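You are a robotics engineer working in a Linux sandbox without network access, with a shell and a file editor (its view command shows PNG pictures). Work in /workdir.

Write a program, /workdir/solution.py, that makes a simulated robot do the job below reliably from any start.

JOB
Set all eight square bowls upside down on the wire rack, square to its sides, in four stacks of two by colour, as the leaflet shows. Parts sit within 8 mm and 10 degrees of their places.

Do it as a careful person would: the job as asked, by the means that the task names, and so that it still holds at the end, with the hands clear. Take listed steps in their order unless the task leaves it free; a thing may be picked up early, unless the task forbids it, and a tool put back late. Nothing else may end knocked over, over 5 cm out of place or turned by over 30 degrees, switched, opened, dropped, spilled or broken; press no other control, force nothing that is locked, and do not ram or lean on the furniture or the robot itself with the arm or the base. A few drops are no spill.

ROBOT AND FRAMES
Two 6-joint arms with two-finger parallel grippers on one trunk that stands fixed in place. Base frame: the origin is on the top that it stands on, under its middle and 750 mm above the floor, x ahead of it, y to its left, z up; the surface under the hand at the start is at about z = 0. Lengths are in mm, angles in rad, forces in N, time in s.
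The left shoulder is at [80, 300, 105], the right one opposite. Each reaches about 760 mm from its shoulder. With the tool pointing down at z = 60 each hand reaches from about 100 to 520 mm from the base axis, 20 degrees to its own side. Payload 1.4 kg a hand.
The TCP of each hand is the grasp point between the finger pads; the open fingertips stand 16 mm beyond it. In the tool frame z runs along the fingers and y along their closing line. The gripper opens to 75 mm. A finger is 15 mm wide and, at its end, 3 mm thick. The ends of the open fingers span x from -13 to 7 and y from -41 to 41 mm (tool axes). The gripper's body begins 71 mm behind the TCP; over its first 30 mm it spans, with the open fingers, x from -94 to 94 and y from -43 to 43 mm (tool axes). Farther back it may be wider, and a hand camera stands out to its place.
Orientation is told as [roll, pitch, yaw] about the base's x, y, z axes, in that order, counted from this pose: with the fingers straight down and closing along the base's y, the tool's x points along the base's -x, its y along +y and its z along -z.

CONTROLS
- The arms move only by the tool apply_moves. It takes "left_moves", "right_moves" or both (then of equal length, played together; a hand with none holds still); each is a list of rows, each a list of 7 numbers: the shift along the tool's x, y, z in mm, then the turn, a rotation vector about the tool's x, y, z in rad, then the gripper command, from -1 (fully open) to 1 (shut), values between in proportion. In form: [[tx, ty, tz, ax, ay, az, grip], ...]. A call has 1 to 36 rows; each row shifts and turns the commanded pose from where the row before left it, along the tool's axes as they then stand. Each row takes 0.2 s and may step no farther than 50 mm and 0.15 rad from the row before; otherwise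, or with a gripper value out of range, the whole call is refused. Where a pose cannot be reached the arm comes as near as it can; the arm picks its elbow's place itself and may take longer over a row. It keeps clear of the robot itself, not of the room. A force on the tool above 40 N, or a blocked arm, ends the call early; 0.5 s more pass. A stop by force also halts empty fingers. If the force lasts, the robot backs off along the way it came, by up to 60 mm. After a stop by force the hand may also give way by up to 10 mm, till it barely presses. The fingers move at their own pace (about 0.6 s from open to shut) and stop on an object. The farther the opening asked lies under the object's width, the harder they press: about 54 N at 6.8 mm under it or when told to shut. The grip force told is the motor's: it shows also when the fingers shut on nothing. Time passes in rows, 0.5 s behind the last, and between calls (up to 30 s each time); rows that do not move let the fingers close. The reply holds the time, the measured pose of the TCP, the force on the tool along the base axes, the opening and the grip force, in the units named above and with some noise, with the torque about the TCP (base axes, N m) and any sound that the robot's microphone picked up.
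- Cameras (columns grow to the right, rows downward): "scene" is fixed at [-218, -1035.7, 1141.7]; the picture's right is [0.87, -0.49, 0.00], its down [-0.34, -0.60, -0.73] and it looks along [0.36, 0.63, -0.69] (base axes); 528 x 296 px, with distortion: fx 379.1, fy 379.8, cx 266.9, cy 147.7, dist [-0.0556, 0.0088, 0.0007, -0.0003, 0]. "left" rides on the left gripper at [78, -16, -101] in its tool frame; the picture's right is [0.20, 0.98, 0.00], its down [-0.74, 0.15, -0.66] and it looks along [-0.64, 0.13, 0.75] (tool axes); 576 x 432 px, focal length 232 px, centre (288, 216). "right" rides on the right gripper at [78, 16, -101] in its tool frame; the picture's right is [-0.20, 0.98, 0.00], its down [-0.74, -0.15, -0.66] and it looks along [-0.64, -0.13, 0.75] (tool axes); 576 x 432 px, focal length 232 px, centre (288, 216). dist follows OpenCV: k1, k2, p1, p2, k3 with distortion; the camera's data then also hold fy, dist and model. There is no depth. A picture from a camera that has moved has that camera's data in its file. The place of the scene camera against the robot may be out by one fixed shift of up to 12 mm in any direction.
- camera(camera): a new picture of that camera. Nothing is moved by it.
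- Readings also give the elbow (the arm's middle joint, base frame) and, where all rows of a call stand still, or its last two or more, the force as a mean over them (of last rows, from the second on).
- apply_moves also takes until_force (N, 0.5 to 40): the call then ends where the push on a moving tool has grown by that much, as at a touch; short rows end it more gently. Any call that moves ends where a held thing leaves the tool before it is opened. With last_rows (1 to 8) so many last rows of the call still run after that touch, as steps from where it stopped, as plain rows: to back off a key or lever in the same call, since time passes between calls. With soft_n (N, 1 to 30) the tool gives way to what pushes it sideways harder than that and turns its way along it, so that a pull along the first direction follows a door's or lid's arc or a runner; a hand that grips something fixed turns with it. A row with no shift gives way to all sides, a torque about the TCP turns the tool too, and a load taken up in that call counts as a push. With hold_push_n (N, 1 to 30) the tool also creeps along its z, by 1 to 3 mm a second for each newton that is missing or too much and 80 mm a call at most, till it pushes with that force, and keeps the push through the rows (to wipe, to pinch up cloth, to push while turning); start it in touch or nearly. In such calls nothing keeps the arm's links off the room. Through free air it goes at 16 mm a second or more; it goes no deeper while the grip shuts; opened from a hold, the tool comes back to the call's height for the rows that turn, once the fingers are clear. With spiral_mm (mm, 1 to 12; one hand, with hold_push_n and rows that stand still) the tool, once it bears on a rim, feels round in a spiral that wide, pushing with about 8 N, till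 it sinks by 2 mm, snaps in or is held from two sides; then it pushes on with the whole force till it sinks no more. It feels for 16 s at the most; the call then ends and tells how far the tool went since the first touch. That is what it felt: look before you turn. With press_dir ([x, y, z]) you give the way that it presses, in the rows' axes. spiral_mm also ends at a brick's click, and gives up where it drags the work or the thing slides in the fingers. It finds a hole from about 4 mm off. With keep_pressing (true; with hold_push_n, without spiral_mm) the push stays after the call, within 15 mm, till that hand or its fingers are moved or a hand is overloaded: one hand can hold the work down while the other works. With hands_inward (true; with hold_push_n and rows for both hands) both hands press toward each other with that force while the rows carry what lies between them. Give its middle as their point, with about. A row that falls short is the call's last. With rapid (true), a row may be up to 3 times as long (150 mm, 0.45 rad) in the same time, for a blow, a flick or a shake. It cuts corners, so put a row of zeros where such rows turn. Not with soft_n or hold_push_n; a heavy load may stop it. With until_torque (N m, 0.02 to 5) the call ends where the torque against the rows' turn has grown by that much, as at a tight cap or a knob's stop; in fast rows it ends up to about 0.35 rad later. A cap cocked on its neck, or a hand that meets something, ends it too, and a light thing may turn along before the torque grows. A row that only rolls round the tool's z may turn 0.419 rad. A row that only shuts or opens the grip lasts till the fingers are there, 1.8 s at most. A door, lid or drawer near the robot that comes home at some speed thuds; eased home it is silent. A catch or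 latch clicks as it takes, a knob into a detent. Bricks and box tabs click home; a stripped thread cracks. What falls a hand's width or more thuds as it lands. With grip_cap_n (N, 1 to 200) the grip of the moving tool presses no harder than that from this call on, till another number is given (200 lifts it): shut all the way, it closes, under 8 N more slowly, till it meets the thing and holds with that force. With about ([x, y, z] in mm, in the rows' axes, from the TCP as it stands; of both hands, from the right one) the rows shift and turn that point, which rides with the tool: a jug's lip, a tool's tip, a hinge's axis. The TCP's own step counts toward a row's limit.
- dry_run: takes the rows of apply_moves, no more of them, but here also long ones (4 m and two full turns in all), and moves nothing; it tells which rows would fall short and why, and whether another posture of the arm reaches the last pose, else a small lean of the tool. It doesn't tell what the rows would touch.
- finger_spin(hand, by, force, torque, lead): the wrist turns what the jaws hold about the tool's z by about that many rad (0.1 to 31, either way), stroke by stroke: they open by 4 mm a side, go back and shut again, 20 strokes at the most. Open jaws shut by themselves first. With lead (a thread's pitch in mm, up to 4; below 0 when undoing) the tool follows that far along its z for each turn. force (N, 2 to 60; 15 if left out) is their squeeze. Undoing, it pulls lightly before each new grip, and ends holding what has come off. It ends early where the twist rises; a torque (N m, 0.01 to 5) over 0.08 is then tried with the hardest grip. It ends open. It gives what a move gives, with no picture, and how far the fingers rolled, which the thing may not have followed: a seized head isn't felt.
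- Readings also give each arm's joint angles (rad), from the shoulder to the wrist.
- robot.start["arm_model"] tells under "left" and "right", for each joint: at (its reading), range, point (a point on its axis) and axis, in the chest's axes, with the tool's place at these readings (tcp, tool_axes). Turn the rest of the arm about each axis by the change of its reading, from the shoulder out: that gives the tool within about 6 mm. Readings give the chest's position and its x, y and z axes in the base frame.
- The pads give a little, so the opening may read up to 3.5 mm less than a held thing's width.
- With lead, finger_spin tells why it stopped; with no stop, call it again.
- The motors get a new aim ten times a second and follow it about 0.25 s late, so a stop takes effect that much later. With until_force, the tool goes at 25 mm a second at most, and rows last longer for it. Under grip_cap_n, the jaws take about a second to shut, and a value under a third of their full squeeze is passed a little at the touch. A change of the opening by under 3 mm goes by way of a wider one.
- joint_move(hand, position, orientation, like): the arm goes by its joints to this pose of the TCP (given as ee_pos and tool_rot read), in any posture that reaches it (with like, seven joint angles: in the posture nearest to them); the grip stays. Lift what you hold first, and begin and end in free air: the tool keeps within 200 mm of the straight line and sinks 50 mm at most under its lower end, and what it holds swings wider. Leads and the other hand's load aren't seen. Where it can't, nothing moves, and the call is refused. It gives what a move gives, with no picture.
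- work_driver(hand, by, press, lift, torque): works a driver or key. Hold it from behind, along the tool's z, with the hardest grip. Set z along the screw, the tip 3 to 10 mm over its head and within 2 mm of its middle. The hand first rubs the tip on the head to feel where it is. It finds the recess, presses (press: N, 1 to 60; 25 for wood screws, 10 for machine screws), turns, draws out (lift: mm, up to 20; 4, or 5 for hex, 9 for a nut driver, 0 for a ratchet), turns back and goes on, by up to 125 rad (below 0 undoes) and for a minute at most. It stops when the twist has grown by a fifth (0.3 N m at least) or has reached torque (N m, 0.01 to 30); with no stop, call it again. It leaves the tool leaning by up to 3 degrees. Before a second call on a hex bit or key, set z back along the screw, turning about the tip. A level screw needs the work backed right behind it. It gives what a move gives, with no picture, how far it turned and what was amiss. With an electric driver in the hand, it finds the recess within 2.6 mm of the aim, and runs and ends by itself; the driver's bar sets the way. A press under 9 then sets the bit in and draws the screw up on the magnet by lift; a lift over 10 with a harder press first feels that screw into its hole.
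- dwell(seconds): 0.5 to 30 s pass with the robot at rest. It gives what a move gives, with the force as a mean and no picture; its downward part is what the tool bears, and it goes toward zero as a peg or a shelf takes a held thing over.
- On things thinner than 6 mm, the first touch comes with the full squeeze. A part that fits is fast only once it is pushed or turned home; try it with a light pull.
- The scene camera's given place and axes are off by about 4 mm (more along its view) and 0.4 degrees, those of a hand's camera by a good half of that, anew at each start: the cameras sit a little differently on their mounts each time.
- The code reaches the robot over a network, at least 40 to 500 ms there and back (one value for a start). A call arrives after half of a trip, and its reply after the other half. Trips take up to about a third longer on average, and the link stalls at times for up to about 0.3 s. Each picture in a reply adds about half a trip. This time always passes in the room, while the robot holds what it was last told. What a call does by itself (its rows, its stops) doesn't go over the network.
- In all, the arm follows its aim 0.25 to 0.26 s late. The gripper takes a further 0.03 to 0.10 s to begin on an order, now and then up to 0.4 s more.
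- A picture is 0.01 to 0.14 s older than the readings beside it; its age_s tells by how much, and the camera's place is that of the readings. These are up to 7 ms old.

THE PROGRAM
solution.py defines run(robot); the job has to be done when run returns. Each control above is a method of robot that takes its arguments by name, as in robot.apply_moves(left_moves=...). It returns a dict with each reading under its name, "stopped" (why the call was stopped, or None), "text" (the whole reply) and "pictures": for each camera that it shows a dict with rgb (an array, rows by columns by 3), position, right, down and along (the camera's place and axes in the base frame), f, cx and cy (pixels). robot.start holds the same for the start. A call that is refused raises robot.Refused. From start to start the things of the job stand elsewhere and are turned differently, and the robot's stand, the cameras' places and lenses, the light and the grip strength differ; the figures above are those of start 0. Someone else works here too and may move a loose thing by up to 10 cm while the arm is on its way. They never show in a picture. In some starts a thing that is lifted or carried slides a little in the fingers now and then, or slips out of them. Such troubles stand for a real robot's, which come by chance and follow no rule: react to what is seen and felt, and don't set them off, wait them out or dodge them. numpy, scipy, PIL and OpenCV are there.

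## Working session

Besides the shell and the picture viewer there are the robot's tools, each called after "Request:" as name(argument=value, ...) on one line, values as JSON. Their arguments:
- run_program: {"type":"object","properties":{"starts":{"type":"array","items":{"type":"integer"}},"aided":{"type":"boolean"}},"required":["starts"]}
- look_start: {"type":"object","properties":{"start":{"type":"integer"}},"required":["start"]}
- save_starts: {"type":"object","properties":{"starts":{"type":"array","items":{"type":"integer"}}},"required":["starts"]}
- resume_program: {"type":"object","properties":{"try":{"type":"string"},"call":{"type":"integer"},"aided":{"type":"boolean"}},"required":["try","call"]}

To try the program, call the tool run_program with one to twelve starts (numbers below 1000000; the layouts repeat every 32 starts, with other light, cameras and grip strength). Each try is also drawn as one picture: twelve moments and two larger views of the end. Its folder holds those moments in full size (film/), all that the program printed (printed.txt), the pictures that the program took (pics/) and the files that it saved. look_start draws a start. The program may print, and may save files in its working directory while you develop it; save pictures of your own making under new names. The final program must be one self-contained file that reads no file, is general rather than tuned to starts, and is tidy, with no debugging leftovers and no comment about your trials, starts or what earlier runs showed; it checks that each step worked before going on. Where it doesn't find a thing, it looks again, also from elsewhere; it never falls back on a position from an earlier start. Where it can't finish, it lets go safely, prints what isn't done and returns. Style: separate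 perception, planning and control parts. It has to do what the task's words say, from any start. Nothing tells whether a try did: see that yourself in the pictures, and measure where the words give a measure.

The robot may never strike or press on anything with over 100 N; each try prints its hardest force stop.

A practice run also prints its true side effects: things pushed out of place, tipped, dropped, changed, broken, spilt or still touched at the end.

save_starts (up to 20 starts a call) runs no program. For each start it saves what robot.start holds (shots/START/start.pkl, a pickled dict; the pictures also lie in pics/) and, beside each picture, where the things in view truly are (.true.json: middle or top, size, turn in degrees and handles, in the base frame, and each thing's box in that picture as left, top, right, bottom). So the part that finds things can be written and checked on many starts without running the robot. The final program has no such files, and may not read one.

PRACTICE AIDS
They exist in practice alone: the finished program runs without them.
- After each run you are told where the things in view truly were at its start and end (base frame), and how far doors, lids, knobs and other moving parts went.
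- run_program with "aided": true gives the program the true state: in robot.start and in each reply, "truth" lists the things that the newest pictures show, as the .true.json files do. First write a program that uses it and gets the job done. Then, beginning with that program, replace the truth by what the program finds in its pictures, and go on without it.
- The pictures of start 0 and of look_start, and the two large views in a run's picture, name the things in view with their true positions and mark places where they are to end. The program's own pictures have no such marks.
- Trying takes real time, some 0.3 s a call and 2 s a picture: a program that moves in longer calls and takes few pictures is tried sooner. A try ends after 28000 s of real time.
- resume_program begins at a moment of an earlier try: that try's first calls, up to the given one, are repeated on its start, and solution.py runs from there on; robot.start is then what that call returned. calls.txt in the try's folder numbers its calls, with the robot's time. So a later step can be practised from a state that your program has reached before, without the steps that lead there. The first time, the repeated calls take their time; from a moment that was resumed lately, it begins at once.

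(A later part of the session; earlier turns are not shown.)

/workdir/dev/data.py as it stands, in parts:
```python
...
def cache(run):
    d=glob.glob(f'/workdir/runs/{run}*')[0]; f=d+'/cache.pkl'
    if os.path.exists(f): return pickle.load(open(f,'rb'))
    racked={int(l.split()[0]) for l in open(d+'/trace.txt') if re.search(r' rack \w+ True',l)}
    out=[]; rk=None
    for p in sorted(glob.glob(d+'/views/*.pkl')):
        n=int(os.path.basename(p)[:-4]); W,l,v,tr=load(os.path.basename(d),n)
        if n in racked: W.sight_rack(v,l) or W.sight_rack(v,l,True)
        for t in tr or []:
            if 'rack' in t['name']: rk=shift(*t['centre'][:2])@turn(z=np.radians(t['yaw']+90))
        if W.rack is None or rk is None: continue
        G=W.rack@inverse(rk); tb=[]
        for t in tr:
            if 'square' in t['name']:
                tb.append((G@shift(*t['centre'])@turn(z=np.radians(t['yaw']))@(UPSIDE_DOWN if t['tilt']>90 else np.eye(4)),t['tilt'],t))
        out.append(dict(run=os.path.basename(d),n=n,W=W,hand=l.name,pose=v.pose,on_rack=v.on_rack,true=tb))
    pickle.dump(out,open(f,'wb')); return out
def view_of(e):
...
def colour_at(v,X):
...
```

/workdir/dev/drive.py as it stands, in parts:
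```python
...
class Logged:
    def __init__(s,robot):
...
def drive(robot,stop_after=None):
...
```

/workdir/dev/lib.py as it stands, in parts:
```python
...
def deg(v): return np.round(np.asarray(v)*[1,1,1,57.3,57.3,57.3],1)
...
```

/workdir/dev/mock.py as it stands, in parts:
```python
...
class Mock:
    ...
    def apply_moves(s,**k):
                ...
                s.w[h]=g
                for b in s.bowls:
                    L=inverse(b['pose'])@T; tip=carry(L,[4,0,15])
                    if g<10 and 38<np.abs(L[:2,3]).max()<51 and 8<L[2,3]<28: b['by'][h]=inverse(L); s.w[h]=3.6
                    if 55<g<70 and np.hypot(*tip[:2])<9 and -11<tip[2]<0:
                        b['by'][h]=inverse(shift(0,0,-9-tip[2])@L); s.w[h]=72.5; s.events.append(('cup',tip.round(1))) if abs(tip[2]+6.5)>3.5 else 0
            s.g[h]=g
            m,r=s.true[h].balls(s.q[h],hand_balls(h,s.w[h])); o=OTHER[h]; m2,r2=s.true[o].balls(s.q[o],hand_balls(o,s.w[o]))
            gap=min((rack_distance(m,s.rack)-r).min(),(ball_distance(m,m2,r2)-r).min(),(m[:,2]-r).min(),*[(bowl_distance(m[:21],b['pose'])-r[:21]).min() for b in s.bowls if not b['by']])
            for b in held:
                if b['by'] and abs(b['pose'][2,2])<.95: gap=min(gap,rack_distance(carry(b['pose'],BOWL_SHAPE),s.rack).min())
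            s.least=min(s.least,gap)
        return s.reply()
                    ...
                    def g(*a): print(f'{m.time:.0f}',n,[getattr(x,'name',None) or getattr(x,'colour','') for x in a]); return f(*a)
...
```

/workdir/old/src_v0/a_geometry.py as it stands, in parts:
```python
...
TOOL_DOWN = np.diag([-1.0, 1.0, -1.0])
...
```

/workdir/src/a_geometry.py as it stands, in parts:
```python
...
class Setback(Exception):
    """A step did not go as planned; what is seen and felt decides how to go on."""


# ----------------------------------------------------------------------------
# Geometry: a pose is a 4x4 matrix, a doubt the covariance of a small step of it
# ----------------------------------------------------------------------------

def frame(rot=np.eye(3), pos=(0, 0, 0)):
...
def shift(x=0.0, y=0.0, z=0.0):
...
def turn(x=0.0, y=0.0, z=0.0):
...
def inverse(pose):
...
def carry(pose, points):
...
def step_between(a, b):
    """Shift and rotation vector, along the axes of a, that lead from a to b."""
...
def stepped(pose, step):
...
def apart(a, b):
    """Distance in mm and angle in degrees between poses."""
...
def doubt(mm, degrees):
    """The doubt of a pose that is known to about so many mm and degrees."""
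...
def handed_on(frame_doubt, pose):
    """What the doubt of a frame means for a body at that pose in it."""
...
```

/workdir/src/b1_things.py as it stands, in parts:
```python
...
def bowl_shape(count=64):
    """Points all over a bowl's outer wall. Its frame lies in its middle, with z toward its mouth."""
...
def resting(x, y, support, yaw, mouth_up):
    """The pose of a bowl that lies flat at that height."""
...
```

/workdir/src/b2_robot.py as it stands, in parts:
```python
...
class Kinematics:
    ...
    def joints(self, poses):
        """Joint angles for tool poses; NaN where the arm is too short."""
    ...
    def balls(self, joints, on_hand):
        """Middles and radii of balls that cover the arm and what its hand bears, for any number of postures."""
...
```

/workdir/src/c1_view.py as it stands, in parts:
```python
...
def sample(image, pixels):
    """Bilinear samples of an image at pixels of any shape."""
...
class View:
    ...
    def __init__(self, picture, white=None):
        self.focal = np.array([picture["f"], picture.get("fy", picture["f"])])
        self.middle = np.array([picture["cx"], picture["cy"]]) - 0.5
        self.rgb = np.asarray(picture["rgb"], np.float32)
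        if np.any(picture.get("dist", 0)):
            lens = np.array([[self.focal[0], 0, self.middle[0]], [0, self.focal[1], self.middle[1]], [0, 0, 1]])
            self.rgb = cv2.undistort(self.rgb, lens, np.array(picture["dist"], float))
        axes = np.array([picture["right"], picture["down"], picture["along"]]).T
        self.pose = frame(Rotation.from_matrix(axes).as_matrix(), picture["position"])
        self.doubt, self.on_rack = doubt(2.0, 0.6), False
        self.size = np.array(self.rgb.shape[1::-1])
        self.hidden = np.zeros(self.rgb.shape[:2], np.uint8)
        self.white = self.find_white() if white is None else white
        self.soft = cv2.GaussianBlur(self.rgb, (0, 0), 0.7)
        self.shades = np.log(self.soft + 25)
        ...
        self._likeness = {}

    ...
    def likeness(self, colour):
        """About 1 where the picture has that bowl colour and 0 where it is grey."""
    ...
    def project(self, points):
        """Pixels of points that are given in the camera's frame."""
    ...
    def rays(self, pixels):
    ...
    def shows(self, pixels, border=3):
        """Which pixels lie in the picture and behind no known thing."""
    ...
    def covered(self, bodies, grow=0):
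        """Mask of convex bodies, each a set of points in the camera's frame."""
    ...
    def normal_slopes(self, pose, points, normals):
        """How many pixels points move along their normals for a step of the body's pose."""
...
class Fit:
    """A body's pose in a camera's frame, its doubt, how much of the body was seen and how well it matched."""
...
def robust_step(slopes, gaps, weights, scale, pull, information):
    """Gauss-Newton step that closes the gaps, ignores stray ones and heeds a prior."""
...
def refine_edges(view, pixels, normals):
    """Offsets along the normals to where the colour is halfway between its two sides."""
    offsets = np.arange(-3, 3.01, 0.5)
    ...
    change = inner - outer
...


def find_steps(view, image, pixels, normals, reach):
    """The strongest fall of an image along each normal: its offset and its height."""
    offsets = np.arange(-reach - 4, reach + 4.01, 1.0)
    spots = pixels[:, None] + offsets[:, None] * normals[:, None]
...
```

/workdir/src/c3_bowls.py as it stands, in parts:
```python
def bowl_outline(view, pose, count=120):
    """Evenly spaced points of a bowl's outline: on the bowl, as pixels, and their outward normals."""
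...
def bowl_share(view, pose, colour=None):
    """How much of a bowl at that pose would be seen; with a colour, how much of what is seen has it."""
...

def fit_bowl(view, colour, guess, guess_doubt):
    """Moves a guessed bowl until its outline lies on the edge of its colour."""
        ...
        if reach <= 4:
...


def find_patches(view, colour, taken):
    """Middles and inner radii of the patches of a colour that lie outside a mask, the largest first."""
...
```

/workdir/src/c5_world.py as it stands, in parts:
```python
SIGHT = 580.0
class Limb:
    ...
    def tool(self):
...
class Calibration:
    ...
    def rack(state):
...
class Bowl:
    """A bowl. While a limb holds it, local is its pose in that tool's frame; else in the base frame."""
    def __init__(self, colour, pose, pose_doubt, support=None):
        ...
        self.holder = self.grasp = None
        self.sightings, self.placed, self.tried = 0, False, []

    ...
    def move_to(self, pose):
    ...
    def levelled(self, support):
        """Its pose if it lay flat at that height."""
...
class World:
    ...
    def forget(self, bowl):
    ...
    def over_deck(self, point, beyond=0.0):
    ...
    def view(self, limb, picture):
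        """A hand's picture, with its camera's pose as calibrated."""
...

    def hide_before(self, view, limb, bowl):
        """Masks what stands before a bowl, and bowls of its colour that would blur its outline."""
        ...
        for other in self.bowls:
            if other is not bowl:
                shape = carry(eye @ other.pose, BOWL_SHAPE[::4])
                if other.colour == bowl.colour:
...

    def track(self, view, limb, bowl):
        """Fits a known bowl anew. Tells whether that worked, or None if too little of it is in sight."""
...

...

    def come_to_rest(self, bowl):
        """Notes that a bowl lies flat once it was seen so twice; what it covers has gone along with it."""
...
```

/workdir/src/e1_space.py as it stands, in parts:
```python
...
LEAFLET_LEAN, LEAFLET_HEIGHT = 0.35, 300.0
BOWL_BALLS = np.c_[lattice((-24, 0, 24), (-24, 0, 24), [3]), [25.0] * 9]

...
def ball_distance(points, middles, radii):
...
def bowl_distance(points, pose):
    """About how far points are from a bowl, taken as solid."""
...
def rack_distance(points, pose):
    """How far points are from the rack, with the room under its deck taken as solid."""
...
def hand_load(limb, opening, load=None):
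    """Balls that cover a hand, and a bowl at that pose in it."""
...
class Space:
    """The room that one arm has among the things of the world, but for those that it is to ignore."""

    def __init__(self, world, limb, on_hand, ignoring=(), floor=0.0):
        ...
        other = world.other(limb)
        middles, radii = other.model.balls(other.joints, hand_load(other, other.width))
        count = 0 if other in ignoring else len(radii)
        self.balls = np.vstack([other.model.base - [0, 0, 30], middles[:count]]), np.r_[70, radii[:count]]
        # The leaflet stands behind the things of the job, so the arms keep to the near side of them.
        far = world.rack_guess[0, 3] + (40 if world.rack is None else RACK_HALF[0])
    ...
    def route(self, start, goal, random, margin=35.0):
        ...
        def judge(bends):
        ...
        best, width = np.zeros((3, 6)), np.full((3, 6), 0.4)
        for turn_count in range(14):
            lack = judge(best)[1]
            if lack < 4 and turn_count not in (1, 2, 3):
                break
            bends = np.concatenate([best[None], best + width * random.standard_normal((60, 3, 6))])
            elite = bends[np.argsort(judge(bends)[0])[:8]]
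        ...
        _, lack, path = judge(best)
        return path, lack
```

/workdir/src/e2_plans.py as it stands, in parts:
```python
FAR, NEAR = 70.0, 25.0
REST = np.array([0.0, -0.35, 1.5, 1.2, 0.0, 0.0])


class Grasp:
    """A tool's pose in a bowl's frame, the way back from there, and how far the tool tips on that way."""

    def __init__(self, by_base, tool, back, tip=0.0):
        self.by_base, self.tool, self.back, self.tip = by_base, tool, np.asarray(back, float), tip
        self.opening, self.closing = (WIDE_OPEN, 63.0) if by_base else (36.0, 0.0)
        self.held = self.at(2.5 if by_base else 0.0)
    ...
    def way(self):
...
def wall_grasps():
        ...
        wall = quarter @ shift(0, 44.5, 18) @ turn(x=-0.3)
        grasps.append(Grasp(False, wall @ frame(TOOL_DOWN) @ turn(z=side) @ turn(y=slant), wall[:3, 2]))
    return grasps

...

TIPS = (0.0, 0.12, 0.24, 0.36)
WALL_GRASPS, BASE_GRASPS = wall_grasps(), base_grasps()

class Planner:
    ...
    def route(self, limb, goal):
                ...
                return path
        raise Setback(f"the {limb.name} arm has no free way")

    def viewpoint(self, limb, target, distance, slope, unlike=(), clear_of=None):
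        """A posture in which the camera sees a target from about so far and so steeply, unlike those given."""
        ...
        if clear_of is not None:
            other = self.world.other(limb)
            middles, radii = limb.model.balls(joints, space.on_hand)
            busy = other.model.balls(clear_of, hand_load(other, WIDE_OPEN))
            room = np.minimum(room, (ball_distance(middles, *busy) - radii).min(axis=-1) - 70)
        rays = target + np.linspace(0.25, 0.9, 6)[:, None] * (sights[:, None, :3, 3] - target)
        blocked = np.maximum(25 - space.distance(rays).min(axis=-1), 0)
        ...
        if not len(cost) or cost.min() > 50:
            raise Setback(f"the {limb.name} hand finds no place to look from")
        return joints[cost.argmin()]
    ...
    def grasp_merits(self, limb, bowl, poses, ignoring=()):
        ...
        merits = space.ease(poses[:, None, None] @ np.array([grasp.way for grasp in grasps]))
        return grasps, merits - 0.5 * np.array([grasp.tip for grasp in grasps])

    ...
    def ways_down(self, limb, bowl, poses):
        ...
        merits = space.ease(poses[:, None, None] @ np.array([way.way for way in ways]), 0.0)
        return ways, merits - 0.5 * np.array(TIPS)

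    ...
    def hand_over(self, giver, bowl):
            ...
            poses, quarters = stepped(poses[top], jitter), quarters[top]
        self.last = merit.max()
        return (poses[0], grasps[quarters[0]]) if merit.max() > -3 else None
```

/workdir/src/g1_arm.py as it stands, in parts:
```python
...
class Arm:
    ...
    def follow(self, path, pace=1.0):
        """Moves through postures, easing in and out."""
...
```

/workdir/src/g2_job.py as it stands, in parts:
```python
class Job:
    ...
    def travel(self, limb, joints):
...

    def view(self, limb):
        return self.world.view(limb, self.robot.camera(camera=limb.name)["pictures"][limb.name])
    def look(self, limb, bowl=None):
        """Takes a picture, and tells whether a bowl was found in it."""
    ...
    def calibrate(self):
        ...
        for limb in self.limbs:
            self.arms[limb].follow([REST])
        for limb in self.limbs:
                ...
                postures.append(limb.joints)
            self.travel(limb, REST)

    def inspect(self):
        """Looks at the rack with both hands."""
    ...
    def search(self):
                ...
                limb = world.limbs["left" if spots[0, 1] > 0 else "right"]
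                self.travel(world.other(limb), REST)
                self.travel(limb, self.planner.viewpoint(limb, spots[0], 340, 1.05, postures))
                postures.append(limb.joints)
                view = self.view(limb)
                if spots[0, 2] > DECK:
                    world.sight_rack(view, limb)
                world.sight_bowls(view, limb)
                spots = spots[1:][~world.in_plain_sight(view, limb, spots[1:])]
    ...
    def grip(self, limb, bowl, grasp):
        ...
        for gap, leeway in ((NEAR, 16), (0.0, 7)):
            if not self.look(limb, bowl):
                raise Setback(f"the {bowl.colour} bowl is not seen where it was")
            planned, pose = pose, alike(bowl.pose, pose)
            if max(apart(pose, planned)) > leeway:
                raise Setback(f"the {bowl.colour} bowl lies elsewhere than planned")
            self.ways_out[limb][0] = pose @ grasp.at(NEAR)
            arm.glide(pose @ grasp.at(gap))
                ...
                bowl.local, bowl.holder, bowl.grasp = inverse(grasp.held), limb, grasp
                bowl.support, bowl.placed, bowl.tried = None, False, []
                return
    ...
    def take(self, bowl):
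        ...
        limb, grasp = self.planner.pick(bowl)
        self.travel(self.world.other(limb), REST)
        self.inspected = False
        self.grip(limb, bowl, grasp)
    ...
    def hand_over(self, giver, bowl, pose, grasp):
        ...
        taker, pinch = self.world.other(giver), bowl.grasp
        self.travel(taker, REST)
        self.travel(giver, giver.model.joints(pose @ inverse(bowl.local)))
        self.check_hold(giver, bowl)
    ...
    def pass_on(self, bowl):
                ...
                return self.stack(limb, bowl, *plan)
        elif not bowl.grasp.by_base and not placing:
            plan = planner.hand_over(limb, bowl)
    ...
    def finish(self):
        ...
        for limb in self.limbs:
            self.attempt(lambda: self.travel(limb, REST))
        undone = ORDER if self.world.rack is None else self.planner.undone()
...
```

```bash
cd /workdir; cp -r src old/src_v1; python - <<'E'
import re
s=open('src/c1_view.py').read()
s=s[:s.index('\n\ndef find_steps')]
open('src/c1_view.py','w').write(s)
s=open('src/c3_bowls.py').read()
a=s.index('def fit_bowl'); b=s.index('def find_patches')
new='''def find_bowl_edges(view, colour, pixels, normals, reach):
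    """Along each normal, the offset at which a colour ends for good, and how far that can be trusted.

    Glare whitens parts of a bowl, so close by it is the sharp edge at or beyond the colour's end that counts.
    """
    offsets = np.arange(-reach - 3, reach + 3.01)
    spots = pixels[:, None] + offsets[:, None] * normals[:, None]
    clear = view.shows(spots)
    ahead = np.maximum.accumulate((sample(view.likeness(colour), spots) * clear)[:, ::-1], axis=1)[:, ::-1]
    falls = ahead[:, 1:-5] - ahead[:, 5:-1]
    strength = np.minimum(falls / 0.4, 1.5) * (falls > 0.16) * (ahead[:, 1:-5] > 0.35)
    if reach <= 4:
        shades = sample(view.shades, spots)
        edges = np.linalg.norm(shades[:, 2:-4] - shades[:, 4:-2], axis=-1)
        glare = (shades[:, 1:-5].mean(axis=-1) > np.log(view.white.mean())) & (ahead[:, 5:-1] < 0.35) & (edges > 0.3)
        strength = np.maximum(strength, 0.8 * glare) * edges / (edges + 0.15)
    strength *= clear[:, :-6] & clear[:, 3:-3] & clear[:, 6:]
    offsets = offsets[3:-3]
    best = np.argmax(strength * (1 - 0.4 * (offsets / reach) ** 2), axis=1)
    gaps = offsets[best]
    if reach <= 4:
        gaps = gaps + np.clip(refine_edges(view, pixels + gaps[:, None] * normals, normals), -1, 1)
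    return gaps, np.minimum(2 * strength[np.arange(len(best)), best], 1)


def fit_bowl(view, colour, guess, guess_doubt):
    """Moves a guessed bowl until its outline lies on the edge of its colour."""
    information = np.linalg.inv(guess_doubt)
    pose, widest = guess, np.clip(24 * view.focal[0] / np.linalg.norm(guess[:3, 3]), 6, 24)
    for reach in np.r_[np.geomspace(widest, 3, 6).round(), 3, 2, 2]:
        points, pixels, normals = bowl_outline(view, pose)
        gaps, trust = find_bowl_edges(view, colour, pixels, normals, reach)
        noise = max(0.7, reach / 3.0)
        step, normal = robust_step(view.normal_slopes(pose, points, normals), gaps, trust * 0.5 / noise ** 2,
                                   1.5 * noise, step_between(pose, guess), information)
        pose = stepped(pose, step)
    seen = view.shows(pixels + 4 * normals) & view.shows(pixels - 4 * normals)
    matched = (seen & (trust > 0.4) & (np.abs(gaps) < 1.5)).sum() / max(seen.sum(), 1)
    return Fit(pose, np.linalg.inv(normal), seen.mean(), matched)


'''
open('src/c3_bowls.py','w').write(s[:a]+new+s[b:])
E
cat > dev/shape_ba.py <<'E'
from data import *
import lib
from scipy.optimize import least_squares
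obs=[]
for run in sys.argv[1:]:
  for e in cache(run):
    v,l=view_of(e); W=e['W']; eye=inverse(v.pose)
    held=[b for b in W.bowls if b.holder]
    for T,tilt,t in e['true']:
        h=[b for b in held if apart(b.pose,T)[0]<25]
        if not h and tilt not in (0,180): continue
        P=h[0].pose if h else T
        if h: P=P.copy(); P[:3,3]=T[:3,3]
        if h and h[0].holder is l: P=l.tool@inverse(h[0].grasp.held)
        X=eye@P
        if X[2,3]<60 or np.linalg.norm(X[:3,3])>430: continue
        v.hidden[:]=0; c=colour_at(v,X)
        W2=copy.copy(W); b=Bowl(c,P,None); W2.bowls=[b]+[Bowl('x',U,None) for U,_,_ in e['true'] if U is not T]
        W2.hide_before(v,l,b)
        if bowl_share(v,X)<.7: continue
        f=fit_bowl(v,c,X,doubt(5,4))
        if f.matched<.7 or f.seen<.6: print('skip',e['n'],c,round(f.matched,2),round(f.seen,2)); continue
        pts,px,nm=bowl_outline(v,f.pose); g,w=find_bowl_edges(v,c,px,nm,3)
        k=w>.6
        prior=doubt(3,3) if h else handed_on(doubt(1.,.25) if e['on_rack'] else doubt(3,.8),X)+doubt(.5,.4)
        obs.append(dict(n=e['n'],c=c,v=v,X=X,F=f.pose,edge=(px+g[:,None]*nm)[k],nm=nm[k],prior=prior,held=bool(h),rack=e['on_rack'],m=f.matched))
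print(len(obs),np.mean([o['m'] for o in obs]))
P0=BOWL_PROFILE.copy(); K=len(P0)
def shape(p):
    P=P0.copy(); P[:,1]+=p[:K]; P[:,2]+=p[K:2*K]; P[0,0]+=p[2*K]; P[-1,0]+=p[2*K+1]; lib.BOWL_PROFILE=P; return lib.bowl_shape(128),P
def gaps(o,S,F,bias):
    px=o['v'].project(carry(F,S)); d=px@o['nm'].T; k=d.argmax(0)
    return (o['edge']*o['nm']).sum(1)-d.max(0)-bias,S[k]
p=np.zeros(2*K+3); pri=np.r_[[1.5]*K,[.6]*K,1,1,.5]
for it in range(8):
    S,P=shape(p); Ss=[shape(p+.02*np.eye(len(p))[j])[0] for j in range(len(p))]
    H=np.diag(1/pri**2); g=-p/pri**2; back=[]; res=[]
    D=np.diff(np.eye(K),2,axis=0); 
    for blk,sg in ((slice(0,K),.4),(slice(K,2*K),.15)): H[blk,blk]+=D.T@D/sg**2; g[blk]-=D.T@D@p[blk]/sg**2
    for o in obs:
        r,pts=gaps(o,S,o['F'],p[-1]); A=o['v'].normal_slopes(o['F'],pts,o['nm'])
        B=np.array([(r-gaps(o,Ss[j],o['F'],p[-1]+.02*(j==len(p)-1))[0])/.02 for j in range(len(p))]).T
        w=.3/.4**2/(1+(r/.7)**2)**2; I=np.linalg.inv(o['prior']); pull=step_between(o['F'],o['X'])
        Haa=A.T@(A*w[:,None])+I; Hab=A.T@(B*w[:,None]); ga=A.T@(w*r)+I@pull
        H+=B.T@(B*w[:,None])-Hab.T@np.linalg.solve(Haa,Hab); g+=B.T@(w*r)-Hab.T@np.linalg.solve(Haa,ga); back.append((Haa,Hab,ga)); res.append(r)
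    dp=np.linalg.solve(H,g)*(it>0); p+=.7*dp
    for o,(Haa,Hab,ga) in zip(obs,back): o['F']=stepped(o['F'],np.linalg.solve(Haa,ga-Hab@dp*.7))
    print(it,np.median(np.abs(np.concatenate(res))).round(3),np.mean(np.abs(np.concatenate(res))<1).round(3))
print(shape(p)[1].round(2).tolist(),'bias',p[-1])
for o in obs[::3]: print(o['n'],o['c'],o['held'],o['rack'],int(np.linalg.norm(o['X'][:3,3])),round(o['m'],2),deg(step_between(o['X'],o['F'])))
E
cd dev; time python shape_ba.py 015
```

```text
skip 153 blue 0.98 0.54
skip 163 green 0.62 0.68
skip 177 green 0.51 0.59
skip 182 green 0.5 0.58
skip 188 green 0.49 0.57
58 0.940140995289489
0 0.267 0.88
1 0.322 0.866
2 0.286 0.877
3 0.266 0.882
4 0.257 0.883
5 0.248 0.885
6 0.243 0.886
7 0.238 0.889
[[-0.49, 25.04, 5.15], [2.0, 26.65, 4.57], [3.5, 29.74, 4.4], [6.0, 33.09, 4.13], [9.0, 35.65, 3.76], [13.0, 38.23, 3.43], [18.0, 40.54, 3.09], [25.0, 42.81, 2.99], [34.0, 45.13, 2.96], [42.36, 46.76, 2.82]] bias -0.456865952020096
6 green False True 373 1.0 [ 0.6 -1.  -1.5 -0.1 -0.   0.1]
24 pink False False 386 1.0 [ 1.7 -0.1  3.4  0.4  0.1  0.1]
27 green False False 342 1.0 [-1.1 -2.3 -2.3  0.1  0.4  0.4]
33 green False False 332 1.0 [-0.2 -3.2  0.2 -0.2  0.2  0.7]
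36 blue False False 317 1.0 [ 4.3  6.3 -0.3  1.1 -0.3 -0.6]
43 green False False 255 0.99 [ 0.6 -2.8 -1.2 -0.2 -0.5 -0.3]
49 blue True False 149 0.97 [-0.  -0.9  1.3  1.   1.7 -3.7]
63 blue True False 142 1.0 [-4.1 -0.3 -0.1 -1.   0.8  0.4]
83 blue False True 326 0.99 [ 0.   0.  -0.3  0.3  0.1 -0.1]
94 blue False False 149 0.91 [-0.6 -0.9 -0.6  0.6 -0.2 -0.3]
102 blue True False 142 0.91 [-0.7  0.4  0.7 -0.4 -0.1  0.6]
112 yellow False True 358 1.0 [ 1.1  0.4 -1.1 -0.  -0.2 -0.3]
120 pink False False 356 0.89 [-0.7 -1.1  2.5  0.2  0.2  0. ]
128 blue True False 142 0.88 [-1.4  0.6  1.5 -1.1 -0.2  0.8]
139 blue False True 310 0.95 [-1.4  0.1  1.8  0.4 -0.1  0.4]
150 blue True False 142 0.87 [-1.8  0.1  0.2 -0.1 -0.5  1. ]
158 yellow False True 375 1.0 [ 2.  -0.  -0.3 -0.2 -0.3 -0.1]
169 blue True False 142 0.9 [-0.7  0.8  1.4  0.4  0.2 -0.7]
183 blue True False 142 0.88 [-1.1  0.5  1.7 -0.3 -0.2  0.5]
190 blue False True 318 0.92 [-2.  -0.3 -0.3 -0.1 -0.2  0. ]
real	0m5.110s
user	0m4.612s
sys	0m0.676s
```

```bash
cd /workdir; for g in 1.6 2.2; do sed -i "s|colours = sample(view.rgb, pixels\[:, None\] + offsets\[:, None\] \* normals\[:, None\]).*|colours = 255 * (sample(view.rgb, pixels[:, None] + offsets[:, None] * normals[:, None]) / 255) ** $g|" src/c1_view.py; (cd dev; python shape_ba.py 015 | grep -A1 '^7 '); done
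```

```text
7 0.235 0.889
[[-0.29, 24.95, 5.21], [2.0, 26.48, 4.62], [3.5, 29.49, 4.44], [6.0, 32.8, 4.16], [9.0, 35.38, 3.78], [13.0, 38.09, 3.45], [18.0, 40.4, 3.09], [25.0, 42.78, 2.97], [34.0, 45.1, 2.94], [42.41, 46.75, 2.82]] bias -0.31538074567778196
7 0.235 0.889
[[-0.29, 24.95, 5.21], [2.0, 26.48, 4.62], [3.5, 29.49, 4.44], [6.0, 32.8, 4.16], [9.0, 35.38, 3.78], [13.0, 38.09, 3.45], [18.0, 40.4, 3.09], [25.0, 42.78, 2.97], [34.0, 45.1, 2.94], [42.41, 46.75, 2.82]] bias -0.31538074567778196
```

```bash
cd /workdir; python - <<'E'
s=open('src/c1_view.py').read()
import re
s=re.sub(r"    colours = 255.*\n","    colours = sample(view.light, pixels[:, None] + offsets[:, None] * normals[:, None])\n",s)
s=s.replace("        self.soft = cv2.GaussianBlur","        self.light = 255 * (self.rgb / 255) ** 2.2\n        self.soft = cv2.GaussianBlur")
s=s.replace("to where the colour is halfway","to where the light is halfway")
open('src/c1_view.py','w').write(s)
E
(cd dev; python shape_ba.py 015 | grep -A30 '^7 ')
```

```text
7 0.242 0.891
[[-0.29, 24.94, 5.32], [2.0, 26.45, 4.68], [3.5, 29.47, 4.48], [6.0, 32.8, 4.19], [9.0, 35.43, 3.8], [13.0, 38.09, 3.47], [18.0, 40.45, 3.11], [25.0, 42.89, 2.96], [34.0, 45.23, 2.93], [42.52, 46.91, 2.82]] bias -0.35676221930233143
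6 green False True 373 1.0 [ 0.8 -0.9 -0.9 -0.1 -0.   0. ]
24 pink False False 386 0.98 [0.9 0.2 2.2 0.4 0.1 0.1]
27 green False False 342 1.0 [-1.2 -3.  -1.  -0.2  0.2  0.4]
33 green False False 332 0.99 [-0.3 -2.9  0.1 -0.5 -0.2  1. ]
36 blue False False 317 1.0 [ 4.1  6.3 -0.6  1.3 -0.4 -0.6]
43 green False False 255 0.99 [-0.1 -2.9 -1.1 -0.1 -0.6 -0.1]
49 blue True False 149 0.99 [-0.2 -0.6  1.2  1.   1.7 -4. ]
63 blue True False 142 1.0 [-3.8 -0.3 -0.2 -0.9  0.8  0.1]
83 blue False True 326 0.99 [-0.3 -0.1 -0.3  0.3  0.1 -0.1]
94 blue False False 149 0.91 [-0.6 -0.6 -0.6  0.8 -0.1 -0.5]
102 blue True False 142 0.91 [-0.4  0.5  0.6 -0.4 -0.   0.4]
112 yellow False True 358 1.0 [ 1.   0.2 -0.9 -0.  -0.1 -0.4]
120 pink False False 356 0.89 [-0.8 -0.3  1.6  0.2  0.2 -0. ]
128 blue True False 142 0.87 [-1.2  0.6  1.1 -1.2  0.3  0.8]
139 blue False True 310 0.94 [-1.2  0.5  1.9  0.4 -0.1  0.3]
150 blue True False 142 0.75 [ 1.   1.6  1.4 -1.6  1.3  2.1]
158 yellow False True 375 1.0 [ 1.9  0.6 -0.  -0.1 -0.2 -0.3]
169 blue True False 142 0.92 [-0.5  0.7  1.4  0.8 -0.2 -1.4]
183 blue True False 142 0.91 [-0.8  0.6  1.5 -0.3 -0.2  0.5]
190 blue False True 318 0.92 [-2.   0.1 -0.3 -0.1 -0.2  0.1]
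```

```bash
cd /workdir; python - <<'E'
s=open('src/c1_view.py').read()
s=s.replace("sample(view.light,","sample(view.rgb,").replace("        self.light = 255 * (self.rgb / 255) ** 2.2\n","").replace("to where the light is halfway","to where the colour is halfway")
open('src/c1_view.py','w').write(s)
s=open('src/b1_things.py').read()
a=s.index('BOWL_PROFILE'); b=s.index('UPSIDE_DOWN')
s=s[:a]+'''BOWL_PROFILE = np.array([(-0.3, 25, 5.2), (2, 26.6, 4.6), (3.5, 29.7, 4.4), (6, 33.0, 4.15), (9, 35.6, 3.8),
                         (13, 38.2, 3.45), (18, 40.5, 3.1), (25, 42.8, 3.0), (34, 45.1, 2.95), (42.4, 46.8, 2.82)])
'''+s[b:]
open('src/b1_things.py','w').write(s)
s=open('src/c3_bowls.py').read()
s=s.replace("normals), -1, 1)\n    return gaps,","normals), -1, 1) + EDGE_LOSS\n    return gaps,")
s="EDGE_LOSS = 0.45\n\n\n"+s
open('src/c3_bowls.py','w').write(s)
E
cat > dev/evalfit.py <<'E'
"""error of free fits against truth, from perturbed guesses"""
from data import *
rng=np.random.default_rng(0); rows=[]
for run in sys.argv[1:]:
  for e in cache(run):
    v,l=view_of(e); W=e['W']; eye=inverse(v.pose)
    for b in W.bowls:
        if b.holder is l and b.grasp.by_base:
            W.hide_before(v,l,b); X0=eye@l.tool@inverse(b.grasp.held); out=[]
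            for k in range(4):
                X=eye@l.tool@turn(y=rng.normal(0,.15)*(k>0))@shift(rng.normal(0,2)*(k>0),0,rng.normal(0,2)*(k>0))@inverse(b.grasp.held)
                f=fit_bowl(v,b.colour,X,handed_on(W.SLIDE,b.local)+W.DRIFTS[0]); out.append(f)
            print(e['n'],b.colour,round(out[0].matched,2),deg(step_between(b.grasp.held,inverse(l.mount@out[0].pose))),[(round(f.matched,2),)+tuple(np.round(apart(f.pose,out[0].pose),1).tolist()) for f in out[1:]])
E
cd dev; python evalfit.py 015
```

```text
63 blue 1.0 [-3.3 -0.8  3.3 -1.1  0.7  0.4] [(np.float64(0.99), 0.0, 0.0), (np.float64(0.99), 0.0, 0.0), (np.float64(0.99), 0.0, 0.2)]
69 blue 0.86 [-3.9 -0.3  3.   0.4  0.6  0.6] [(np.float64(0.9), 0.0, 0.4), (np.float64(0.91), 0.1, 0.4), (np.float64(0.88), 0.1, 0.5)]
75 blue 0.97 [-4.1 -0.   3.   0.   1.2 -0. ] [(np.float64(0.97), 0.1, 0.5), (np.float64(0.96), 0.1, 0.2), (np.float64(0.96), 0.1, 0.1)]
98 blue 0.95 [-1.  -0.2  1.  -0.8 -1.  -1. ] [(np.float64(0.94), 0.1, 0.2), (np.float64(0.94), 0.1, 0.2), (np.float64(0.88), 0.2, 0.3)]
102 blue 0.85 [-1.  -0.1  0.5 -1.2 -0.4 -0.3] [(np.float64(0.86), 0.0, 0.1), (np.float64(0.86), 0.0, 0.2), (np.float64(0.85), 0.2, 0.7)]
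107 blue 0.78 [-1.4  0.2  0.6 -0.1  0.   0.1] [(np.float64(0.82), 0.4, 0.6), (np.float64(0.78), 0.3, 0.3), (np.float64(0.83), 0.6, 0.5)]
124 blue 0.94 [-1.9 -0.3  1.8 -1.  -0.7 -0.6] [(np.float64(0.94), 0.0, 0.3), (np.float64(0.94), 0.0, 0.1), (np.float64(0.96), 0.0, 0.4)]
128 blue 0.84 [-2.1 -0.3  0.7 -1.9  0.3 -0.1] [(np.float64(0.84), 0.1, 0.2), (np.float64(0.85), 0.1, 0.2), (np.float64(0.84), 0.1, 0.1)]
132 blue 0.94 [-2.6 -0.1  1.7 -1.2  0.  -0.9] [(np.float64(0.94), 0.1, 0.3), (np.float64(0.93), 0.0, 0.1), (np.float64(0.94), 0.1, 0.1)]
150 blue 0.94 [-1.5 -0.3  1.5 -0.9 -0.9 -0.7] [(np.float64(0.94), 0.0, 0.4), (np.float64(0.95), 0.0, 0.3), (np.float64(0.94), 0.1, 0.8)]
154 blue 0.98 [-1.4  0.   0.9  0.6 -1.4 -0.1] [(np.float64(0.98), 0.2, 0.4), (np.float64(0.98), 0.2, 0.5), (np.float64(0.98), 0.0, 0.1)]
159 blue 0.94 [-1.4 -0.3  1.2 -1.1 -0.9 -0.8] [(np.float64(0.98), 0.1, 0.7), (np.float64(0.98), 0.1, 0.3), (np.float64(0.99), 0.1, 0.4)]
164 blue 0.99 [-1.9 -0.3  1.9 -1.1 -0.6 -0.9] [(np.float64(0.99), 0.0, 0.0), (np.float64(0.99), 0.1, 0.2), (np.float64(0.99), 0.0, 0.2)]
169 blue 0.89 [-1.5  0.6 -0.  -0.4  0.5 -0.1] [(np.float64(0.87), 0.2, 0.8), (np.float64(0.91), 0.1, 0.3), (np.float64(0.94), 1.7, 1.9)]
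173 blue 0.94 [-1.7 -0.2  1.1 -0.9 -0.8 -0.8] [(np.float64(0.95), 0.1, 0.2), (np.float64(0.94), 0.1, 0.2), (np.float64(0.97), 0.2, 1.4)]
178 blue 0.87 [-1.8  0.5  0.2 -0.   0.4  0.1] [(np.float64(0.86), 0.0, 0.2), (np.float64(0.87), 0.1, 0.5), (np.float64(0.86), 0.0, 0.2)]
183 blue 0.84 [-1.9  0.3  0.3 -0.3  0.1 -0. ] [(np.float64(0.83), 0.0, 0.0), (np.float64(0.85), 0.0, 0.1), (np.float64(0.84), 0.0, 0.1)]
```

```bash
cd /workdir; python - <<'E'
s=open('src/c5_world.py').read()
a=s.index('    def track(self'); b=s.index('    def come_to_rest')
new='''    def lying_at(self, view, limb, colour, pixel, instead=None):
        """The bowl that best explains a patch of its colour, lying flat on the table or on the rack."""
        ray, best = view.pose[:3, :3] @ view.rays(pixel), (Fit(None, None, 0.0, 0.0), None)
        for support in (0.0, DECK):
            depth = (support + BOWL_HEIGHT / 2 - view.pose[2, 3]) / ray[2]
            point = view.pose[:3, 3] + depth * ray
            if not 80 < depth * np.linalg.norm(ray) < SIGHT or support and not self.over_deck(point):
                continue
            for mouth_up, yaw in itertools.product((True, False), (0, np.pi / 6, np.pi / 3)):
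                bowl = Bowl(colour, resting(*point[:2], support, yaw, mouth_up), None, support)
                guess = inverse(view.pose) @ bowl.pose
                self.hide_before(view, limb, bowl, instead)
                fit = fit_bowl(view, colour, guess, self.LYING + self.DRIFTS[1] + handed_on(view.doubt, guess))
                bowl.local, bowl.doubt, bowl.last_fit = view.pose @ fit.pose, fit.doubt, fit
                if fit.seen > 0.3 and fit.matched > best[0].matched and bowl_share(view, fit.pose, colour) > 0.75:
                    best = fit, bowl
        return best

    def track(self, view, limb, bowl):
        """Fits a known bowl anew. Tells whether that worked, or None if the picture does not tell."""
        self.hide_before(view, limb, bowl)
        pose, known = bowl.pose, bowl.doubt
        if bowl.holder is not None:
            known = handed_on(self.SLIDE, bowl.local)
        elif bowl.support is not None:
            pose, known = bowl.levelled(bowl.support), self.LYING
        guess = inverse(view.pose) @ pose
        if bowl_share(view, guess) < 0.5:
            return None
        if bowl.holder is not limb:
            known = known + handed_on(view.doubt, guess)
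        still_there = bowl_share(view, guess, bowl.colour) > 0.8
        fit = fit_bowl(view, bowl.colour, guess, known + self.DRIFTS[0])
        if fit.matched < 0.85:
            fit = max(fit, fit_bowl(view, bowl.colour, guess, known + self.DRIFTS[1]), key=lambda f: f.matched)
        if fit.matched < 0.85 and bowl.holder is None:
            rival, other = self.lying_at(view, limb, bowl.colour, view.project(fit.pose[:3, 3]), bowl)
            if rival.seen > 0.55 and rival.matched > max(fit.matched + 0.1, 0.8):
                fit, bowl.support = rival, other.support
        bowl.last_fit = fit
        if fit.seen < 0.3 or fit.matched < 0.7:
            return None if still_there else False
        bowl.move_to(view.pose @ fit.pose)
        bowl.doubt = fit.doubt + handed_on(self.CAMERA, fit.pose)
        bowl.sightings += 1
        return True

    def discover(self, view, limb, colour):
        """Looks for a bowl of that colour that is not yet known."""
        eye = inverse(view.pose)
        known = view.covered([carry(eye @ b.pose, BOWL_SHAPE[::4]) for b in self.bowls if b.colour == colour], 2)
        for pixel, radius in find_patches(view, colour, known):
            fit, bowl = self.lying_at(view, limb, colour, pixel)
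            if fit.seen > 0.55 and fit.matched > 0.8:
                return bowl
        return None

'''
s=s[:a]+new+s[b:]
s=s.replace("def hide_before(self, view, limb, bowl):","def hide_before(self, view, limb, bowl, instead=None):").replace("            if other is not bowl:\n                shape","            if other not in (bowl, instead):\n                shape")
s=s.replace("self.sightings, self.placed, self.tried = 0, False, []","self.sightings, self.misses, self.placed, self.tried = 0, 0, False, []")
open('src/c5_world.py','w').write(s)

s=open('src/g2_job.py').read()
s=s.replace('''                self.travel(limb, self.planner.viewpoint(limb, spots[0], 340, 1.05, postures))
''','''                try:
                    self.travel(limb, self.planner.viewpoint(limb, spots[0], 340, 1.05, postures))
                except NoWay:
                    spots = spots[1:]
                    continue
''')
s=s.replace('''            if not self.look(limb, bowl):
                raise Setback(f"the {bowl.colour} bowl is not seen where it was")
''','''            if not self.look(limb, bowl):
                bowl.misses += 1
                if bowl.misses > 1 and bowl.holder is None and bowl in self.world.bowls:
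                    self.world.forget(bowl)
                raise Setback(f"the {bowl.colour} bowl is not seen where it was")
''')
s=s.replace("bowl.support, bowl.placed, bowl.tried = None, False, []","bowl.support, bowl.placed, bowl.tried, bowl.misses = None, False, [], 0")
s=s.replace("        elif not bowl.grasp.by_base and not placing:","        elif not bowl.grasp.by_base and not placing and len(bowl.tried) < 3:")
open('src/g2_job.py','w').write(s)

s=open('src/e2_plans.py').read()
s=s.replace('raise Setback(f"the {limb.name} arm has no free way")','raise NoWay(f"the {limb.name} arm has no free way")').replace('raise Setback(f"the {limb.name} hand finds no place','raise NoWay(f"the {limb.name} hand finds no place')
s=s.replace("TIPS = (0.0, 0.12, 0.24, 0.36)\n","").replace("FAR, NEAR = 70.0, 25.0\n","FAR, NEAR = 70.0, 25.0\nTIPS = (0.0, 0.12, 0.24, 0.36)\n")
s=s.replace("        self.last = merit.max()\n","")
s=s.replace('''    def __init__(self, by_base, tool, back, tip=0.0):
        self.by_base, self.tool, self.back, self.tip = by_base, tool, np.asarray(back, float), tip
''','''    def __init__(self, by_base, tool, back, tip=0.0, flaw=0.0):
        self.by_base, self.tool, self.back, self.tip = by_base, tool, np.asarray(back, float), tip
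        self.flaw = flaw + 0.5 * tip
''')
s=s.replace('''        grasps.append(Grasp(False, wall @ frame(TOOL_DOWN) @ turn(z=side) @ turn(y=slant), wall[:3, 2]))
''','''        tool = wall @ frame(TOOL_DOWN) @ turn(z=side) @ turn(y=slant)
        grasps.append(Grasp(False, tool, wall[:3, 2], flaw=0.04 * side + 0.15 * (slant > 0)))
''')
s=s.replace("return grasps, merits - 0.5 * np.array([grasp.tip for grasp in grasps])","return grasps, merits - np.array([grasp.flaw for grasp in grasps])")
s=s.replace("return ways, merits - 0.5 * np.array(TIPS)","return ways, merits - np.array([way.flaw for way in ways])")
open('src/e2_plans.py','w').write(s)
s=open('src/a_geometry.py').read()
s=s.replace('''how to go on."""
''','''how to go on."""


class NoWay(Setback):
    """No free posture or path was found, and nothing has moved."""
''')
open('src/a_geometry.py','w').write(s)
E
cat > solution.py <<'E'
import sys; sys.path.insert(0,'/workdir/dev')
from drive import drive
def run(robot): drive(robot,60)
E
cd dev; (python mock.py 1 > /tmp/m1.txt 2>&1 &); python mock.py 4 2>&1 | tail; sleep 15; tail /tmp/m1.txt
```

```text
the blue bowl is not seen where it was
all eight bowls are in their places
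== 4 [3.  0.3] robot 811s calls 276 pics 140 cpu 92 least -22.8 []
all eight bowls are in their places
== 1 [2.7 0.3] robot 901s calls 317 pics 173 cpu 98 least 13.2 []
```

```bash
cd /workdir/dev; python - <<'E'
s=open('mock.py').read()
s=s.replace("            gap=min((rack_distance(m,s.rack)-r).min(),(ball_distance(m,m2,r2)-r).min(),(m[:,2]-r).min(),*[(bowl_distance(m[:21],b['pose'])-r[:21]).min() for b in s.bowls if not b['by']])\n",
"""            gs=[rack_distance(m,s.rack)-r,ball_distance(m,m2,r2)-r,m[:,2]-r,*[bowl_distance(m[:21],b['pose'])-r[:21] for b in s.bowls if not b['by']]]
            gap=min(g.min() for g in gs)
            if gap<3 and os.environ.get('V'): k=int(np.argmin([g.min() for g in gs])); print(f'   {s.time:.0f} tight',h,round(gap,1),'thing',k,'ball',gs[k].argmin(),m[gs[k].argmin()].round(),s.q[h].round(2))
""")
open('mock.py','w').write(s)
E
(V=1 python mock.py 17 > /tmp/m1.txt 2>&1 &); V=1 python mock.py 4 2>&1 | grep -B2 tight | head -30; sleep 5; grep -B2 tight /tmp/m1.txt | head -30
```

```text
697 stack ['right', 'green', '', '']
726 take ['yellow']
   738 tight right -17.1 thing 1 ball 44 [206. 262. 262.] [ 1.36  0.82  0.36  1.28  0.06 -0.63]
   739 tight right -18.5 thing 1 ball 17 [186. 263. 257.] [ 1.37  0.86  0.41  1.22  0.09 -0.66]
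   739 tight right -6.5 thing 1 ball 17 [182. 271. 232.] [ 1.37  0.89  0.44  1.18  0.11 -0.68]
   739 tight right 0.3 thing 1 ball 17 [181. 274. 224.] [ 1.37  0.9   0.45  1.16  0.12 -0.69]
   739 tight right 0.3 thing 1 ball 17 [181. 274. 224.] [ 1.37  0.9   0.45  1.16  0.12 -0.69]
   740 tight right 1.1 thing 1 ball 7 [183. 237. 294.] [ 1.37  0.91  0.46  1.16  0.12 -0.69]
   740 tight right -6.2 thing 1 ball 7 [186. 240. 285.] [ 1.37  0.92  0.47  1.13  0.12 -0.69]
   740 tight right -14.4 thing 1 ball 7 [189. 243. 274.] [ 1.36  0.93  0.49  1.1   0.13 -0.7 ]
   741 tight right -20.1 thing 1 ball 7 [192. 246. 262.] [ 1.36  0.95  0.5   1.08  0.13 -0.7 ]
   741 tight right -22.0 thing 1 ball 7 [195. 248. 253.] [ 1.36  0.96  0.51  1.06  0.13 -0.71]
   741 tight right -22.1 thing 1 ball 7 [196. 249. 250.] [ 1.36  0.97  0.51  1.05  0.13 -0.71]
   741 tight right -22.1 thing 1 ball 7 [196. 249. 250.] [ 1.36  0.97  0.51  1.05  0.13 -0.71]
   742 tight right -22.0 thing 1 ball 7 [196. 249. 249.] [ 1.36  0.97  0.51  1.05  0.13 -0.71]
   742 tight right -20.4 thing 1 ball 7 [198. 250. 243.] [ 1.35  0.98  0.53  1.03  0.14 -0.71]
   742 tight right -16.6 thing 1 ball 7 [201. 251. 234.] [ 1.35  0.98  0.55  1.    0.14 -0.71]
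   742 tight right -12.7 thing 1 ball 7 [203. 252. 228.] [ 1.34  0.99  0.56  0.99  0.14 -0.72]
   743 tight right -11.3 thing 1 ball 7 [204. 252. 226.] [ 1.34  0.99  0.56  0.98  0.15 -0.72]
   743 tight right -11.3 thing 1 ball 7 [204. 252. 226.] [ 1.34  0.99  0.56  0.98  0.15 -0.72]
   744 tight right -11.3 thing 1 ball 7 [204. 252. 226.] [ 1.34  0.99  0.56  0.98  0.15 -0.72]
   744 tight right -11.3 thing 1 ball 7 [204. 252. 226.] [ 1.34  0.99  0.56  0.98  0.15 -0.72]
   744 tight right -12.3 thing 1 ball 7 [204. 252. 227.] [ 1.34  0.99  0.56  0.99  0.15 -0.72]
   745 tight right -17.4 thing 1 ball 7 [201. 251. 236.] [ 1.35  0.98  0.54  1.01  0.15 -0.72]
   745 tight right -21.6 thing 1 ball 7 [198. 249. 248.] [ 1.35  0.97  0.52  1.05  0.15 -0.71]
   745 tight right -20.7 thing 1 ball 7 [194. 246. 259.] [ 1.36  0.95  0.51  1.07  0.14 -0.71]
   745 tight right -16.0 thing 1 ball 7 [190. 243. 270.] [ 1.36  0.93  0.5   1.1   0.14 -0.7 ]
   745 tight right -8.6 thing 1 ball 7 [187. 240. 282.] [ 1.37  0.92  0.48  1.12  0.13 -0.69]
   746 tight right -1.8 thing 1 ball 7 [184. 238. 290.] [ 1.37  0.91  0.47  1.15  0.13 -0.69]
   746 tight right 0.6 thing 1 ball 7 [183. 237. 293.] [ 1.37  0.91  0.46  1.15  0.13 -0.69]
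```

```bash
cd /workdir; python - <<'E'
s=open('src/e1_space.py').read()
s=s.replace('''    """The room that one arm has among the things of the world, but for those that it is to ignore."""
''','''    """The room that one arm has. Bowls that it is to ignore are left out; the other arm would stand aside."""
''')
s=s.replace('''        middles, radii = other.model.balls(other.joints, hand_load(other, other.width))
        count = 0 if other in ignoring else len(radii)
        self.balls = np.vstack([other.model.base - [0, 0, 30], middles[:count]]), np.r_[70, radii[:count]]
''','''        joints = RESTS[other.name][-1] if other in ignoring else other.joints
        middles, radii = other.model.balls(joints, hand_load(other, other.width))
        self.balls = np.vstack([other.model.base - [0, 0, 30], middles]), np.r_[70, radii]
''')
s=s.replace('''BOWL_BALLS =''','''RESTS = {hand: np.array([(side * swing, -0.35, 1.5, 1.2, 0, 0) for swing in (0, 0.6, 1.2)])
         for hand, side in zip(HANDS, (1, -1))}
BOWL_BALLS =''')
s=s.replace('''        for turn_count in range(14):
            lack = judge(best)[1]
            if lack < 4 and turn_count not in (1, 2, 3):
                break
''','''        for trial in range(14):
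            if (trial == 0 or trial > 3) and judge(best)[1] < 4:
                break
''')
s=s.replace("        return path, lack\n","        return path, max(lack, 12 - ends[1])\n")
open('src/e1_space.py','w').write(s)

s=open('src/e2_plans.py').read()
s=s.replace("REST = np.array([0.0, -0.35, 1.5, 1.2, 0.0, 0.0])\n","")
s=s.replace('''    def viewpoint(self''','''    def gap_to_other(self, limb, joints, others):
        """For postures of an arm, their distance from the other arm in any of its postures."""
        other = self.world.other(limb)
        middles, radii = limb.model.balls(joints, hand_load(limb, WIDE_OPEN))
        busy, sizes = other.model.balls(np.atleast_2d(others), hand_load(other, WIDE_OPEN))
        return (ball_distance(middles, busy.reshape(-1, 3), np.tile(sizes, len(busy))) - radii).min(axis=-1)

    def rest(self, limb, clear_of=None):
        """A folded posture, swung aside as far as the other arm's postures call for."""
        rests = RESTS[limb.name]
        if clear_of is None:
            return rests[0]
        return rests[np.argmax(np.minimum(self.gap_to_other(limb, rests, clear_of), 70))]

    def viewpoint(self''')
s=s.replace('''            other = self.world.other(limb)
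            middles, radii = limb.model.balls(joints, space.on_hand)
            busy = other.model.balls(clear_of, hand_load(other, WIDE_OPEN))
            room = np.minimum(room, (ball_distance(middles, *busy) - radii).min(axis=-1) - 70)
''','''            room = np.minimum(room, self.gap_to_other(limb, joints, clear_of) - 70)
''')
open('src/e2_plans.py','w').write(s)

s=open('src/g2_job.py').read()
s=s.replace('''    def view(self, limb):''','''    def make_room(self, limb, tools=None):
        """Folds the other arm away, clear of these poses of the tool."""
        other = self.world.other(limb)
        self.travel(other, self.planner.rest(other, None if tools is None else limb.model.joints(tools)))

    def view(self, limb):''')
s=s.replace("self.arms[limb].follow([REST])","self.arms[limb].follow([self.planner.rest(limb)])")
s=s.replace("            self.travel(limb, REST)\n\n    def inspect","            self.travel(limb, self.planner.rest(limb))\n\n    def inspect")
s=s.replace("                self.travel(world.other(limb), REST)\n","                self.make_room(limb)\n")
s=s.replace("        self.travel(self.world.other(limb), REST)\n        self.inspected","        self.make_room(limb, bowl.pose @ grasp.way)\n        self.inspected")
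s=s.replace("        self.travel(taker, REST)\n","        self.make_room(giver, pose @ inverse(bowl.local))\n")
s=s.replace("        self.travel(self.world.other(limb), REST)\n","        self.make_room(limb, pose @ way.way)\n")
s=s.replace("lambda: self.travel(limb, REST)","lambda: self.travel(limb, self.planner.rest(limb))")
open('src/g2_job.py','w').write(s)
E
grep -n "REST\b" src/*; cd dev; (V=1 python mock.py 17 29 > /tmp/m1.txt 2>&1 &); V=1 python mock.py 4 9 2>&1 | grep -v "^[0-9]" | head -30; sleep 10; grep -v "^[0-9]" /tmp/m1.txt | head -30
```

```text
the blue bowl is not seen where it was
the bowls on the rack have moved
   858 tight left 1.0 thing 1 ball 12 [214. 287. 264.] [ 0.03 -0.34  1.49  1.18 -0.01  0.02]
   858 tight left -5.3 thing 1 ball 12 [210. 281. 263.] [ 0.   -0.35  1.5   1.2  -0.    0.  ]
   858 tight left -5.3 thing 1 ball 12 [210. 281. 263.] [ 0.   -0.35  1.5   1.2  -0.    0.  ]
   859 tight right 0.1 thing 1 ball 17 [181. 277. 227.] [ 1.37  0.94  0.37  1.22  0.15 -0.69]
   859 tight right -5.8 thing 1 ball 17 [174. 267. 247.] [ 1.37  0.88  0.41  1.22  0.22 -0.65]
the bowls on the rack have moved
all eight bowls are in their places
== 4 [3.  0.3] robot 962s calls 326 pics 169 cpu 165 least -5.8 []
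the bowls on the rack have moved
the bowls on the rack have moved
the bowls on the rack have moved
the bowls on the rack have moved
all eight bowls are in their places
== 9 [3.4 0.2] robot 1280s calls 450 pics 260 cpu 125 least 13.8 []
the bowls on the rack have moved
all eight bowls are in their places
== 17 [3.5 0.1] robot 810s calls 281 pics 149 cpu 126 least 13.3 []
the pink bowl lies elsewhere than planned
all eight bowls are in their places
== 29 [2.8 0.1] robot 1129s calls 414 pics 213 cpu 136 least 9.7 []
```

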